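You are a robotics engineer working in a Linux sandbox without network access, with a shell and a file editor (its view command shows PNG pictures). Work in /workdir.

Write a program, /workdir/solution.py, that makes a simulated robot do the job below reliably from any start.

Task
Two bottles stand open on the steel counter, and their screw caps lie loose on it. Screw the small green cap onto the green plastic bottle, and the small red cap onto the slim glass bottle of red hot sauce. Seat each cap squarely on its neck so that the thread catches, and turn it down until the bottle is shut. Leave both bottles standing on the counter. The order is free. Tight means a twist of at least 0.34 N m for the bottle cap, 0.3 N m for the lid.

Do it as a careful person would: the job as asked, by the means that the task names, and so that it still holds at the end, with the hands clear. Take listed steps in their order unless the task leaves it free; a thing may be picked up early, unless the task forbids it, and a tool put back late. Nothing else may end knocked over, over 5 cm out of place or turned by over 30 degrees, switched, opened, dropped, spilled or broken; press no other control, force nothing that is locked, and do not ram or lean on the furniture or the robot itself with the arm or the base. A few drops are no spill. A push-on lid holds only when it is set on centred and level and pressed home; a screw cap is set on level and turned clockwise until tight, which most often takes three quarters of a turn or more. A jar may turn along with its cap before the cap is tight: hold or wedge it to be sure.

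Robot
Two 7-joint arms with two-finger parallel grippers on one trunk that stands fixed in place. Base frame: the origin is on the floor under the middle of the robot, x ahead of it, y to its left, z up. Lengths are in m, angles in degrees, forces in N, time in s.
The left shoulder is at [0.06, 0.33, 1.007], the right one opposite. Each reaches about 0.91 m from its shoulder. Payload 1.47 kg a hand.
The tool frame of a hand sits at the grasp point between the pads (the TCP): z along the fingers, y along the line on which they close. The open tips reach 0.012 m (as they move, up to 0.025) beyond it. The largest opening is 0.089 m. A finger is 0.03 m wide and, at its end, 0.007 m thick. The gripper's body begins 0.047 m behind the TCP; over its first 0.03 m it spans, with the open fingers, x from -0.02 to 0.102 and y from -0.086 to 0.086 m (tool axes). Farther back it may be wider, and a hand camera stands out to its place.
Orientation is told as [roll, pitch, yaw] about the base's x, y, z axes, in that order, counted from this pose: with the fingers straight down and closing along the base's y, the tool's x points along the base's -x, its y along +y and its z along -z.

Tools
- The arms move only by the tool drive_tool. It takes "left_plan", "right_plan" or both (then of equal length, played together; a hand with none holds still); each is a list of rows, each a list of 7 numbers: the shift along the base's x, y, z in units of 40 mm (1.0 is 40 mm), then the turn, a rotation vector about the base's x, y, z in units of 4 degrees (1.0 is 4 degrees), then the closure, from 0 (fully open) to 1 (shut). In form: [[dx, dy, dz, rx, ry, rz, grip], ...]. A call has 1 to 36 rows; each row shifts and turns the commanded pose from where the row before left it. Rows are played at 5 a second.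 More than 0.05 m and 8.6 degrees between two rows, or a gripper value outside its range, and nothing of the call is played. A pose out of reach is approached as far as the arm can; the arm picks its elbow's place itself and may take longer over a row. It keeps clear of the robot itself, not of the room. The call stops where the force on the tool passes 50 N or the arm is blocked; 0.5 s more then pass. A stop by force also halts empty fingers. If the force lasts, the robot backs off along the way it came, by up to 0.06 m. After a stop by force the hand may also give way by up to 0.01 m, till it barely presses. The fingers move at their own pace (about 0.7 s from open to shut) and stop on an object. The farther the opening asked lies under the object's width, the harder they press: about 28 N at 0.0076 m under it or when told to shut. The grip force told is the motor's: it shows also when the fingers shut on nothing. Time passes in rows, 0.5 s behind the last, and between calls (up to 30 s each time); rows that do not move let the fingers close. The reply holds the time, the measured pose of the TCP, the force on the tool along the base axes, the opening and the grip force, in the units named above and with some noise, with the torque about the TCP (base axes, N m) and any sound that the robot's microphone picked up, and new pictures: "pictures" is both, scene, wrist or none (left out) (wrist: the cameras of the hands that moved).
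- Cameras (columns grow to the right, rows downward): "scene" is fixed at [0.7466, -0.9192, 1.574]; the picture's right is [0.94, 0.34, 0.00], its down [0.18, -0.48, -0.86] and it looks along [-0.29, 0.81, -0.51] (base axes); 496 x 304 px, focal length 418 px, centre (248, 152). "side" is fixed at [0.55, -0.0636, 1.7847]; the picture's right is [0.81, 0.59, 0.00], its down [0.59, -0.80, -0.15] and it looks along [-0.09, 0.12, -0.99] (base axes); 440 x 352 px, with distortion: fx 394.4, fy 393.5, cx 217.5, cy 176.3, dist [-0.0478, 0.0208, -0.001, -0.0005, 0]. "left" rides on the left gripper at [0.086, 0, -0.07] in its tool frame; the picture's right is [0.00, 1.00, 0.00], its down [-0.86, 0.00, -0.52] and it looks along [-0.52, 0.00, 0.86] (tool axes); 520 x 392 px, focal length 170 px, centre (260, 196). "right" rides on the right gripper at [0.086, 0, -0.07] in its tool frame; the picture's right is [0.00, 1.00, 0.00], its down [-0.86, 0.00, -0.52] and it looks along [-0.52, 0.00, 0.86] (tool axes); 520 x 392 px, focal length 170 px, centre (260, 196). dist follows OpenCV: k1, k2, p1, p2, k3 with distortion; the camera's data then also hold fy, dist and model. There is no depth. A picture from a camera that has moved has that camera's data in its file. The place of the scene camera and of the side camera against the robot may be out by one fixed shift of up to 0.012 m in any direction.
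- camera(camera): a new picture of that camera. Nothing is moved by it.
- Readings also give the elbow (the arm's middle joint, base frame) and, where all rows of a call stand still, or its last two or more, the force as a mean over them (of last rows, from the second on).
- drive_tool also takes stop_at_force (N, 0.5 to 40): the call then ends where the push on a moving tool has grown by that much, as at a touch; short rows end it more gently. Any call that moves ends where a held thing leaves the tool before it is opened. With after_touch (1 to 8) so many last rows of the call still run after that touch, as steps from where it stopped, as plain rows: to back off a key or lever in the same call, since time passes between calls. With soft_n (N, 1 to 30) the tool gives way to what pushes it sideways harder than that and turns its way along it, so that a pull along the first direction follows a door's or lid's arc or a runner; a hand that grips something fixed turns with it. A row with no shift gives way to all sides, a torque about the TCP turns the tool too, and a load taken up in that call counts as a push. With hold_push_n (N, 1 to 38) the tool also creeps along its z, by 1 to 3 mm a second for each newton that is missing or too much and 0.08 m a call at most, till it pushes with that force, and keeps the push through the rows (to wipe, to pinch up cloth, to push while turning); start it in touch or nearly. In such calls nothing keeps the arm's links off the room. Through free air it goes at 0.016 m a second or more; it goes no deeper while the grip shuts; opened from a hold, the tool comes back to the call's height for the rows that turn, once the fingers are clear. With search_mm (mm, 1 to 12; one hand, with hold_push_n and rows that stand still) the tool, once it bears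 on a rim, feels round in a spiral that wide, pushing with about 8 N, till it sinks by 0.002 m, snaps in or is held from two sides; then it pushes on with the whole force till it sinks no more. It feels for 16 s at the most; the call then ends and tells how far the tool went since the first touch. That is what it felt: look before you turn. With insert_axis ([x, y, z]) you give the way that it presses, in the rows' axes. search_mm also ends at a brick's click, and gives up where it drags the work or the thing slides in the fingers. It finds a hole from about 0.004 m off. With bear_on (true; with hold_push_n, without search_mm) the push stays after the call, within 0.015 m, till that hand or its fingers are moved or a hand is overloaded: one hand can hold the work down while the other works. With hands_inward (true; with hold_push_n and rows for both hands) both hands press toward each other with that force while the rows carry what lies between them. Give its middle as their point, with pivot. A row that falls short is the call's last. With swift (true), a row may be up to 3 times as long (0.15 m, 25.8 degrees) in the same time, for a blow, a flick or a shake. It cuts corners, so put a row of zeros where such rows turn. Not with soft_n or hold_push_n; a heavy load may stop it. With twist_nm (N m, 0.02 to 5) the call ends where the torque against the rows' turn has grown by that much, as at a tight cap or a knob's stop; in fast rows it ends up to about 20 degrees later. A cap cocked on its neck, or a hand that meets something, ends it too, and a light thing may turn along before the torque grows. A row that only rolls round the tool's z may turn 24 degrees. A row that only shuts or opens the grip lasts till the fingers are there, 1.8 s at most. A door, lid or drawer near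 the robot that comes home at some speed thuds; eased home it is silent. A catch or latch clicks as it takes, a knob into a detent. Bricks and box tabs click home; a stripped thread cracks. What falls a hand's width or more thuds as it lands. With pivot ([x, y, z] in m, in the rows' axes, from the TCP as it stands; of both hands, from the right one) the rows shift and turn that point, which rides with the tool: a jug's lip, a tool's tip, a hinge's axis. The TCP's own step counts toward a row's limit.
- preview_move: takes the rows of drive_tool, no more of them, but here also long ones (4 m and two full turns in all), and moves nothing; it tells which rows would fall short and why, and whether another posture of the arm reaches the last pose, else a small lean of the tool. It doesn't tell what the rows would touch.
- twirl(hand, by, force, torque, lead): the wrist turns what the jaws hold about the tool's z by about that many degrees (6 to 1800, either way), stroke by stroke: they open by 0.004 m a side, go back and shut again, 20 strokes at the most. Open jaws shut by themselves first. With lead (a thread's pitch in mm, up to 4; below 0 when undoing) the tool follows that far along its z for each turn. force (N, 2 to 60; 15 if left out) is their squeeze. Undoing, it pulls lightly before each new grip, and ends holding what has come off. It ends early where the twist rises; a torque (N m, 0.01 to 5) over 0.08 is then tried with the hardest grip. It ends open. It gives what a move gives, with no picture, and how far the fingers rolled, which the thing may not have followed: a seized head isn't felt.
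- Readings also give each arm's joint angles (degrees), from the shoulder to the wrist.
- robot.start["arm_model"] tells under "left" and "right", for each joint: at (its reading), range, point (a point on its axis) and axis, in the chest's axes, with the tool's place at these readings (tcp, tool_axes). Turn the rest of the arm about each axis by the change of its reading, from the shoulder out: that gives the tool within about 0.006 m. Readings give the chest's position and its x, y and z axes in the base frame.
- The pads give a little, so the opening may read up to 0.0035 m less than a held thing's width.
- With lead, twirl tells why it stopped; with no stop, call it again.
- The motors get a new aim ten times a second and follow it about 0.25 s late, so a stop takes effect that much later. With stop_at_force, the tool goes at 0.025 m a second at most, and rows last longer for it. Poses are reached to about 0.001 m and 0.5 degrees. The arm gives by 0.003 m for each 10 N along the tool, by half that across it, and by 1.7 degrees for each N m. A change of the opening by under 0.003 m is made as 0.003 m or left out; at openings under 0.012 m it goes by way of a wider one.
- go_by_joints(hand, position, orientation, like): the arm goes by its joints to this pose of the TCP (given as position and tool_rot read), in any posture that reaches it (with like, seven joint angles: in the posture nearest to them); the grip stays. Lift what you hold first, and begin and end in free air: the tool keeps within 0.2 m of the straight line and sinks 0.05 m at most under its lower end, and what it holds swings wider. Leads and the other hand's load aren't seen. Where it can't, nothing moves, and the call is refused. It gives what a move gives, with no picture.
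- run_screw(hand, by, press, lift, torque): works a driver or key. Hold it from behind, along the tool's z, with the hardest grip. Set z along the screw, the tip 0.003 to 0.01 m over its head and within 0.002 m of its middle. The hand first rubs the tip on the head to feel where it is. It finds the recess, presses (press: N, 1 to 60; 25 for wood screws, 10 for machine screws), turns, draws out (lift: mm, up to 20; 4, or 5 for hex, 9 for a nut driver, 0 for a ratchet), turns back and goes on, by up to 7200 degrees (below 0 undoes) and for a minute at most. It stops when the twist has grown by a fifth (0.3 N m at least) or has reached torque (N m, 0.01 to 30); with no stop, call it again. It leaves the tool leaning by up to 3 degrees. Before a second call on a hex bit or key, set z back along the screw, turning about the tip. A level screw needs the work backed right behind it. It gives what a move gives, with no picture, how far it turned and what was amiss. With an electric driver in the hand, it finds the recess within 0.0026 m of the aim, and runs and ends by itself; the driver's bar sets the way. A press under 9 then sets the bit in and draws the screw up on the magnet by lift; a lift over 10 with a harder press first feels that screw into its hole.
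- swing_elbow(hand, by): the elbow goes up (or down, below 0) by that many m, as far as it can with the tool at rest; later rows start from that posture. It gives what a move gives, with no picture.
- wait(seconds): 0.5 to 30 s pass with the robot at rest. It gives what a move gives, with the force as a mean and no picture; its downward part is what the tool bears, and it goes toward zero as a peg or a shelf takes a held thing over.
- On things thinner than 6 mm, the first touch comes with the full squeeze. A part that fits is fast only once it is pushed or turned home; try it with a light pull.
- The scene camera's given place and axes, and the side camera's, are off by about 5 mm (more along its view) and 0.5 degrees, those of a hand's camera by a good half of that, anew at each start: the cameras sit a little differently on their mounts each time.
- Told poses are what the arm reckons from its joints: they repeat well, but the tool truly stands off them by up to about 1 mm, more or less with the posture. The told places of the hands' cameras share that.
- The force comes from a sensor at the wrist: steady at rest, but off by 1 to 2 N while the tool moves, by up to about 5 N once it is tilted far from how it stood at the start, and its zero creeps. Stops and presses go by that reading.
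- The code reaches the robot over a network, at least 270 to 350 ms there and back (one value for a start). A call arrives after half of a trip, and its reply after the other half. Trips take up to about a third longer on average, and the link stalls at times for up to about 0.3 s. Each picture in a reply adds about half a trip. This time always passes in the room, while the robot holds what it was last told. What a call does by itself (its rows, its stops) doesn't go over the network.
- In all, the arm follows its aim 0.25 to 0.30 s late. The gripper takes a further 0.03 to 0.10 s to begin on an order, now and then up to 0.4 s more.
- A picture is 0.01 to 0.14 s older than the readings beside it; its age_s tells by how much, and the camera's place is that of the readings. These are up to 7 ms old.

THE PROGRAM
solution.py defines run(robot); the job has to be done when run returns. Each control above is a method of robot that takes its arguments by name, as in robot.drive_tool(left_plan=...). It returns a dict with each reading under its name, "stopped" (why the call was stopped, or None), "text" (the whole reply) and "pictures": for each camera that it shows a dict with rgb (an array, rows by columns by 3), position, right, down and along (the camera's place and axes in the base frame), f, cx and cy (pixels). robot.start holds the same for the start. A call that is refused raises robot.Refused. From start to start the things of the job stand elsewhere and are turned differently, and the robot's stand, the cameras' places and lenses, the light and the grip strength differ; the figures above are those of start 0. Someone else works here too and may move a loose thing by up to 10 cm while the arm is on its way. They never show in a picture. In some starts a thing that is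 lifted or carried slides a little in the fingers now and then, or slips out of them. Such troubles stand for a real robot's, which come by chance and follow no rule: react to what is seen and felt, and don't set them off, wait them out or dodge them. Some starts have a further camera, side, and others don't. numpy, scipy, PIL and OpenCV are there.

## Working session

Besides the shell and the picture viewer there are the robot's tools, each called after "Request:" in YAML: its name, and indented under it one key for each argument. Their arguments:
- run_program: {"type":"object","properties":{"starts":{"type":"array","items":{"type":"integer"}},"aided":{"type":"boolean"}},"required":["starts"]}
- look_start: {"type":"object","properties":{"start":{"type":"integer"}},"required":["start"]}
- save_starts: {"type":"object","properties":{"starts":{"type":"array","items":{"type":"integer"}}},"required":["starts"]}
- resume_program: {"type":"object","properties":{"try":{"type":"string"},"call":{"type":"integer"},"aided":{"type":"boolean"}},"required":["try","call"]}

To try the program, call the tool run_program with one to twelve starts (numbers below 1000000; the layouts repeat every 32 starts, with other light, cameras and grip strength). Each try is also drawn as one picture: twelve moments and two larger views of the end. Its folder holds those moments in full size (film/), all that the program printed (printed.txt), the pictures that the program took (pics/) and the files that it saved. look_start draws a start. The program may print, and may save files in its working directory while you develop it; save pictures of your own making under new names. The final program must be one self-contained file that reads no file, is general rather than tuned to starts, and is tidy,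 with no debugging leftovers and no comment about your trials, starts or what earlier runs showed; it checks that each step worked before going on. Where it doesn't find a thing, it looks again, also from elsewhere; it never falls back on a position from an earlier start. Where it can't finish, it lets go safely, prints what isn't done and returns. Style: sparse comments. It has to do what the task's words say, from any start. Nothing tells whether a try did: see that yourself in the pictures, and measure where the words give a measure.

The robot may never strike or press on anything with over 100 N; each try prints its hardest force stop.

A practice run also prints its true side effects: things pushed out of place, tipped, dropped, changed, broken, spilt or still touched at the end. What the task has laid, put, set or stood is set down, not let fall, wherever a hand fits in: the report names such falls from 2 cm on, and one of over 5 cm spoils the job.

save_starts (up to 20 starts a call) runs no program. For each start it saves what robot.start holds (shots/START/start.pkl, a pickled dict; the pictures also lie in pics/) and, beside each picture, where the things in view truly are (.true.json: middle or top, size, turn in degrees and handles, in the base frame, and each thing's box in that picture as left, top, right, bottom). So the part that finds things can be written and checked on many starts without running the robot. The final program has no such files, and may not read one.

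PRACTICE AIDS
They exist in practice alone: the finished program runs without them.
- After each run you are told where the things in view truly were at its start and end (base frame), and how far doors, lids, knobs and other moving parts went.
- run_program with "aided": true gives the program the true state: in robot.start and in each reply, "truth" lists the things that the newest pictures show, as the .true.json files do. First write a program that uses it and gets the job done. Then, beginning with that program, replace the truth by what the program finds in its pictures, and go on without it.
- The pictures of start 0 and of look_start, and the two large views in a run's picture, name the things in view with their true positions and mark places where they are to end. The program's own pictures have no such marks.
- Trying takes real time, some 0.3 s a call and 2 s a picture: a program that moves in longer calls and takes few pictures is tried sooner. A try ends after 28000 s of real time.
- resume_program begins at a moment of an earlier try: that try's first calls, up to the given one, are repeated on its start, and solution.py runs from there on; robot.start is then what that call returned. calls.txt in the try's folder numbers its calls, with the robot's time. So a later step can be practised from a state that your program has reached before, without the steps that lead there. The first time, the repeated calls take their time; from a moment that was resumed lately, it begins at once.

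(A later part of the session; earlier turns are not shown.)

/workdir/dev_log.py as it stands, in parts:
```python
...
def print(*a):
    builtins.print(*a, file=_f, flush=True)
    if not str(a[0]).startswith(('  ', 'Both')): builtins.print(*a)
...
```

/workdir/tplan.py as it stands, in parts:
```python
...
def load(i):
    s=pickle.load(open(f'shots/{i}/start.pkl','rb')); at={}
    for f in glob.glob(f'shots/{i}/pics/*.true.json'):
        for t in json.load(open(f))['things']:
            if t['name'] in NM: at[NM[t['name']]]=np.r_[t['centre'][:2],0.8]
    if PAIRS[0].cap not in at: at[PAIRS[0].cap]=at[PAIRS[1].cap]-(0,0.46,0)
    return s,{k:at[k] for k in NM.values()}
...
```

```bash
cd /workdir && python closeups.py 038 && python - <<'EOF'
import glob
from PIL import Image, ImageDraw
ds = sorted(glob.glob('runs/03[678]_start*'), key=lambda d: int(d.split('start')[1]))
o = Image.new('RGB', (6 * 330, 6 * 205))
for k, d in enumerate(ds):
    im = Image.open(sorted(glob.glob(d + '/film/*.png'))[-1]).convert('RGB')
    im.thumbnail((330, 205))
    ImageDraw.Draw(im).text((2, 2), d.split('start')[1], fill=(255, 255, 0))
    o.paste(im, (330 * (k % 6), 205 * (k // 6)))
o.save('ends.png')
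EOF
for d in runs/03[678]_start*; do cmp -s $d/solution.py solution.py || echo differs $d; done
grep -c "slipped out" runs/03[678]_start*/printed.txt | grep -v ":0"
grep -n "open(\|truth\|pickle\|print(\|#" solution.py | cut -c1-170; python -m pyflakes solution.py 2>&1 | head
```

```text
runs/036_start106/printed.txt:1
runs/037_start121/printed.txt:4
runs/038_start1001/printed.txt:2
runs/038_start127/printed.txt:1
27:ANY_WAY = (0.024, 0.011)  # the middle and the play of the widths at which a cap can be held
28:BACK = 0.09  # a side grip begins this far behind the bottle
29:RISE = 0.19  # and this much higher
30:DEEP = 0.004  # a held bottle's axis lies this far beyond the TCP
31:ABOVE = 0.23  # a pick begins this far over the cap
32:LOW = 0.03  # the hand tilts this far over the cap
33:LEAN = 35  # a hand that leans so far reaches farther, and up to a tray's rim
34:TILTS = (55, -35)  # a cap is tipped over by taking it at the first and setting it down at the second
35:HOVER = 0.03  # height of a carried cap over the rim
36:AWAY = 0.06  # the hand leaves the neck by this much before it swings
37:LIFTS = (0.004, 0.028)  # a bottle is carried just off the counter, or over a cap
38:ASTRAY = 0.035  # a bottle that was moved farther is put back
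40:STATIONS = ((0.42, 0.22, -20), (0.58, 0.19, 180), (0.44, 0.22, 180), (0.58, 0.40, 180), (0.42, 0.42, -45))  # x, y, yaw
42:PROBES = (0, 0.0012, -0.0012, 0.0001)  # offsets along the pads at which the cap is tried
44:PATIENCE = 8  # rounds in a row that may end in trouble
45:REGION = ((0.30, -0.60), (0.86, 0.60))  # the part of the counter that the hands can work on
46:STEP = 0.0002  # spacing of the samples across an outline
47:SURE = 0.3  # the least quality of a fit that is believed
61:    plain: float = 0.5  # how well its colour must follow its shape in a picture
84:    neck: tuple  # the coloured part by which the neck is measured
85:    glass: tuple  # the part that distorts what is behind it
89:    seated: float  # how far the cap's edge lies under the rim before it is turned
90:    shut: float  # the same when it is tight
276:    lean: float  # its tilt on the way down and up
277:    tilt: float  # and at the counter
278:    bodies: list  # from the counter up into free air
281:    over: Body = None  # in free air above where the cap goes
304:    way: np.ndarray  # postures from the grip back and up into free air
328:        self.top = {}  # where the closed end of a cap points, if not up
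330:        self.failed = []  # grips that ended in trouble, as (thing, its place, yaw)
453:            line = at_height(start.p + parts * (over.p - start.p), height - 0.012)  # the cap may hang low
532:            if tilts[1] < 0:  # the next pick has to come from the opposite side
808:    views = [far, far, far, near]  # the steeper view tells more by the outline
952:        self.moved = {pair: np.zeros(3) for pair in PAIRS}  # how far each bottle was taken, the latest last
953:        self.unseen = set()  # things that the last survey did not find on the counter
954:        self.lost = set()  # caps that are not on their necks either
955:        self.handled = {}  # caps that may have come to lie any way up, with what was seen of that
956:        self.setbacks = 0  # rounds in a row that ended in trouble
1237:                print(f"Setback: {trouble}.")
1246:        print(f"Not done: {'; '.join(left)}." if left else "Both bottles are shut and stand on the counter.")
python3.13: No module named pyflakes
```

View /workdir/close_038.png

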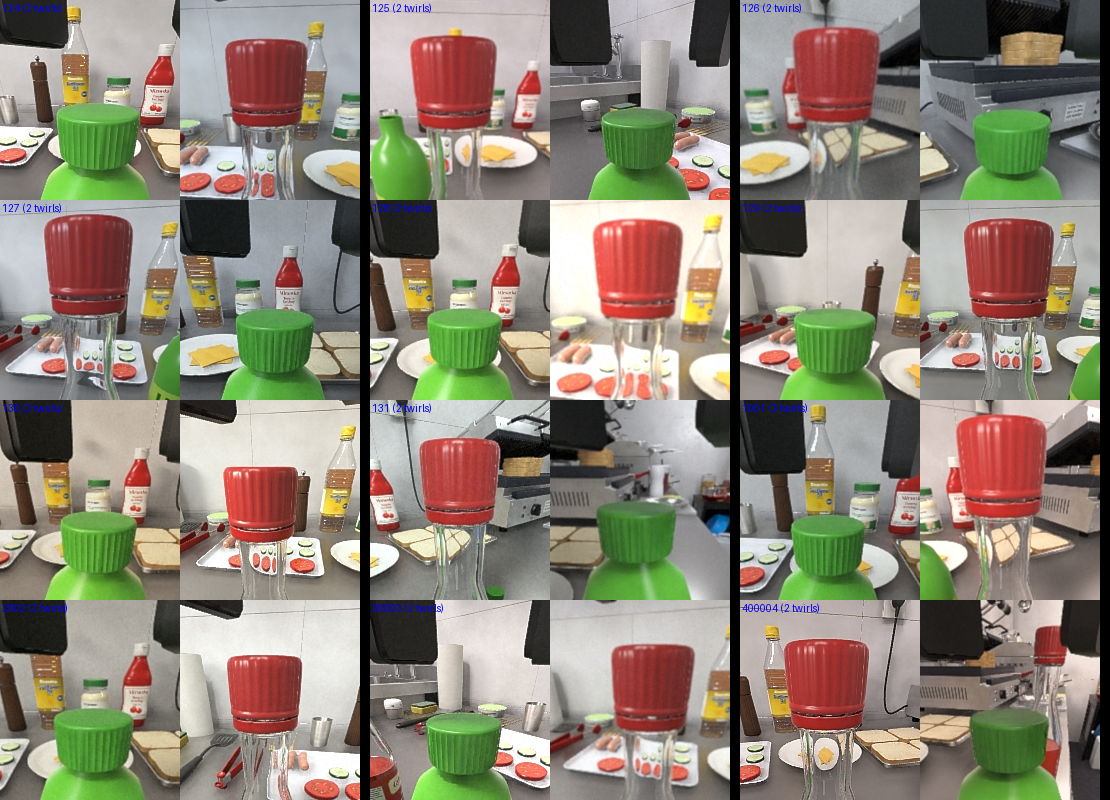

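View /workdir/ends.png

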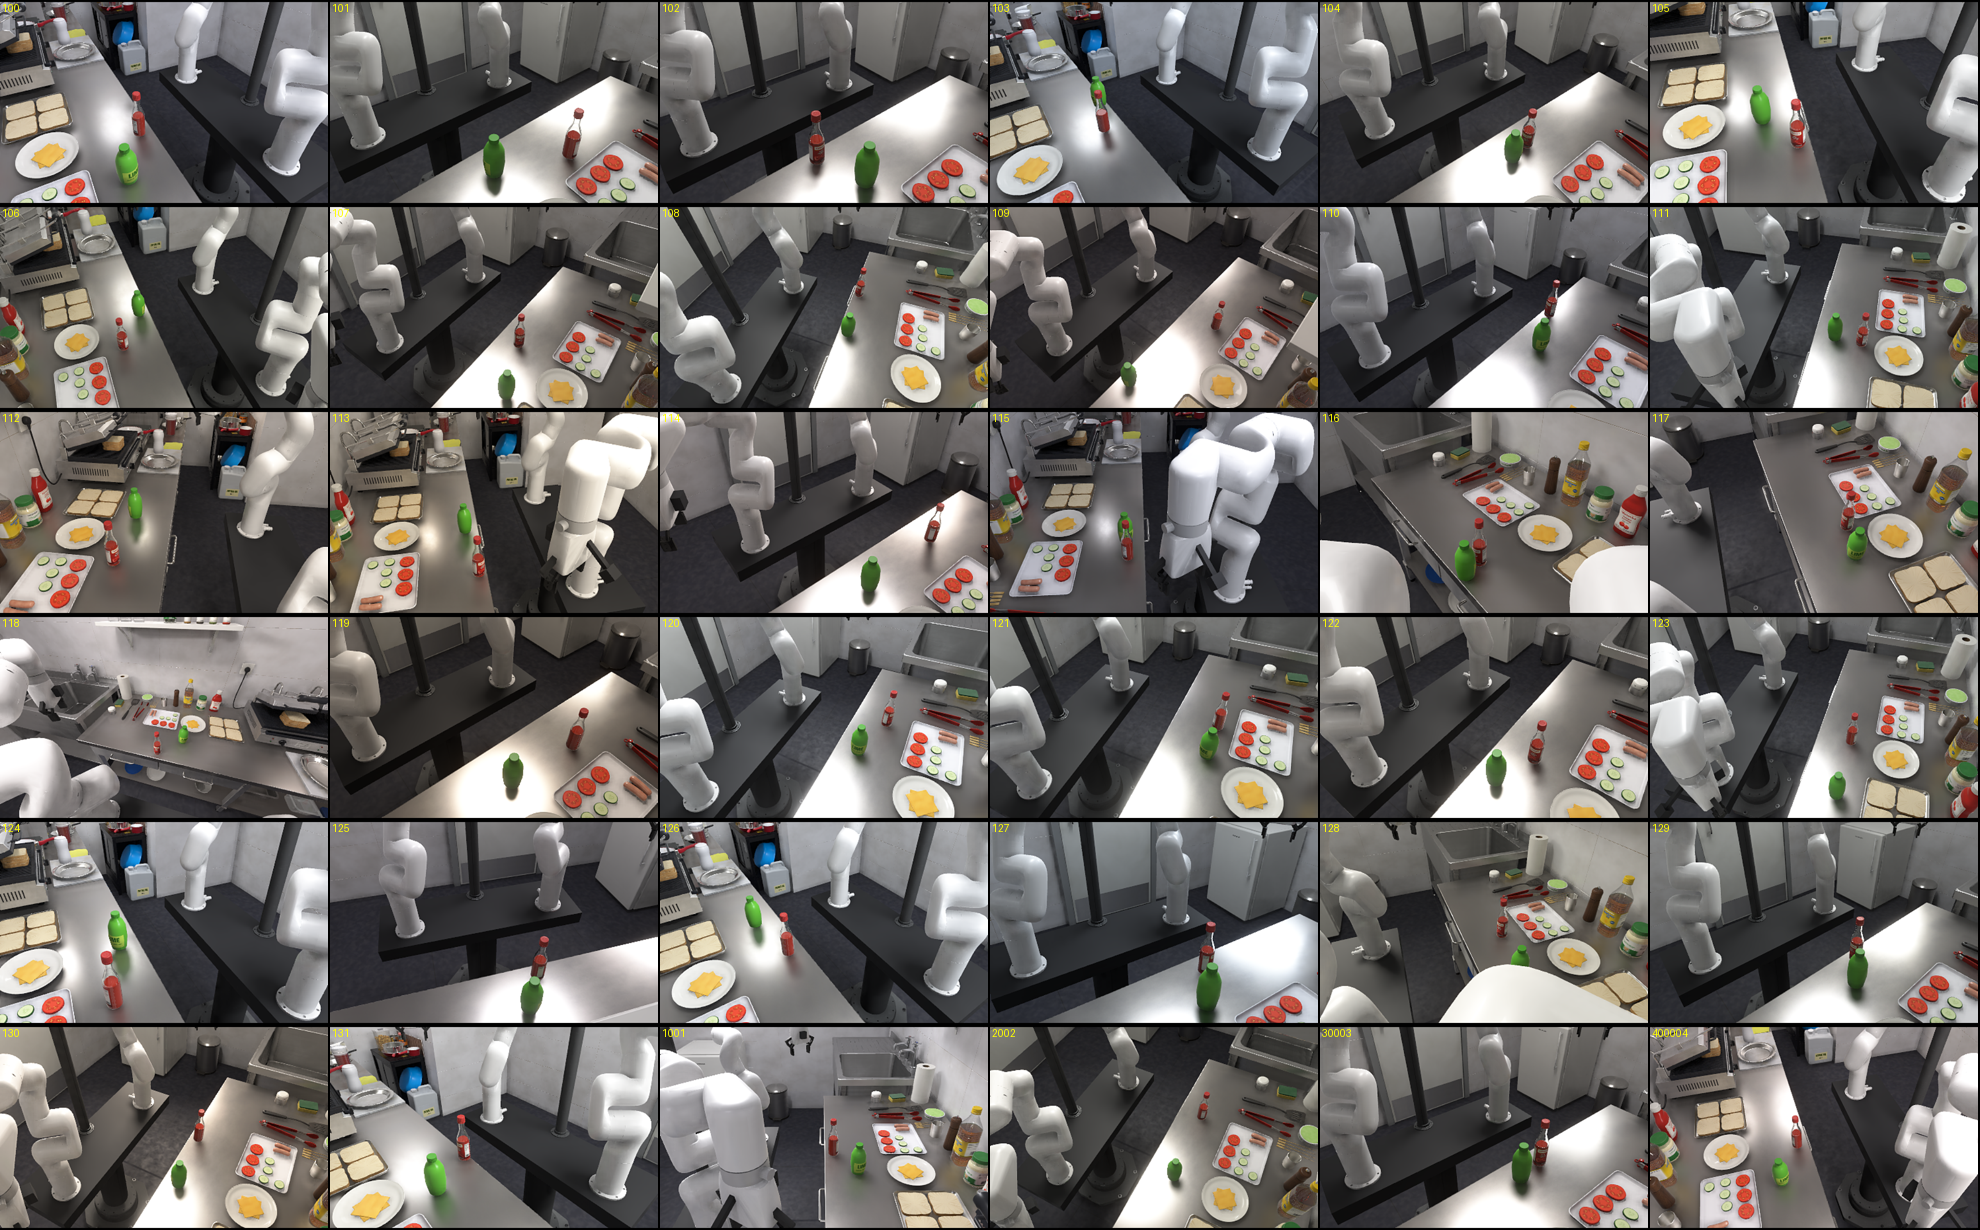

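```bash
cd /workdir && python - <<'EOF'
import glob, os, json
for d in ('036_start106', '037_start121', '038_start127', '038_start1001'):
    calls = [l.split() for l in open(f'runs/{d}/calls.txt')]
    pics = sorted((p for p in glob.glob(f'runs/{d}/pics/*.json') if not os.path.basename(p).startswith('000')), key=lambda p: int(os.path.basename(p).split('_')[0]))
    it, out = iter(pics), []
    for c in calls:
        if c[-1] == 'camera':
            j = json.load(open(next(it))); z, al = j['position'][2], j['along'][2]
            out.append('b' if al > -0.7 else 'c' if z < 0.96 else 'n' if z < 1.12 else 'S')
        elif c[-1] == 'twirl': out.append('T')
        elif c[-1] == 'go_by_joints': out.append('/')
    print(d, ''.join(out))
EOF
```

```text
036_start106 /S/S/S/S///bbbbb//S/S/S/S/S/S///bbbbbb/ncc///S/S/S/S/S/S/S/S///bbbbb/nccnnnnTb///bbbbbb/nccnnTb///bbbb//S/S/S/S//
037_start121 /S/S/S/S///bbbbbb/ncc///S/S/S/S/S/S///bbbbb/ncc///S/S/S/S/S/S/S/S///bbbbb/nc///S/S/S/S/S/S/S/S/S/S///nc//S/S/S/S///bbbbb/nccnnTb///bbbb//bbbbbb/ncc///S/S/S/S/S/S///bbbbbb/nc///S/S/S/S/S/S/S/S///nc//S/S/S/S///bbbbb/nccn///S/S/S/S/S/S///bbbbbb/nccnnTb///bbbb//bbbb//S/S/S/S//
038_start127 /S/S/S/S///bbbbb/nccnnTb///bbbbbb/ncc///S/S/S/S/S/S///bbbbbb/nc///S/S/S/S/S/S/S/S///nc//S/S/S/S///nc//S/S/S/S///bbbbbb/nccnnTb///bbbb//S/S/S/S//
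038_start1001 /S/S/S/S///bbbbb/ncc///S/S/S/S/S/S///bbbbb/nccnnTb///bbbbbb/nc///S/S/S/S/S/S/S/S///nc//S/S/S/S/S/S/S/S/S/S///nc//S/S/S/S///nc//S/S/S/S/S/S///nc//S/S/S/S///nc//S/S/S/S///bbbbb/nccnnnnTb///bbbb//S/S/S/S//
```

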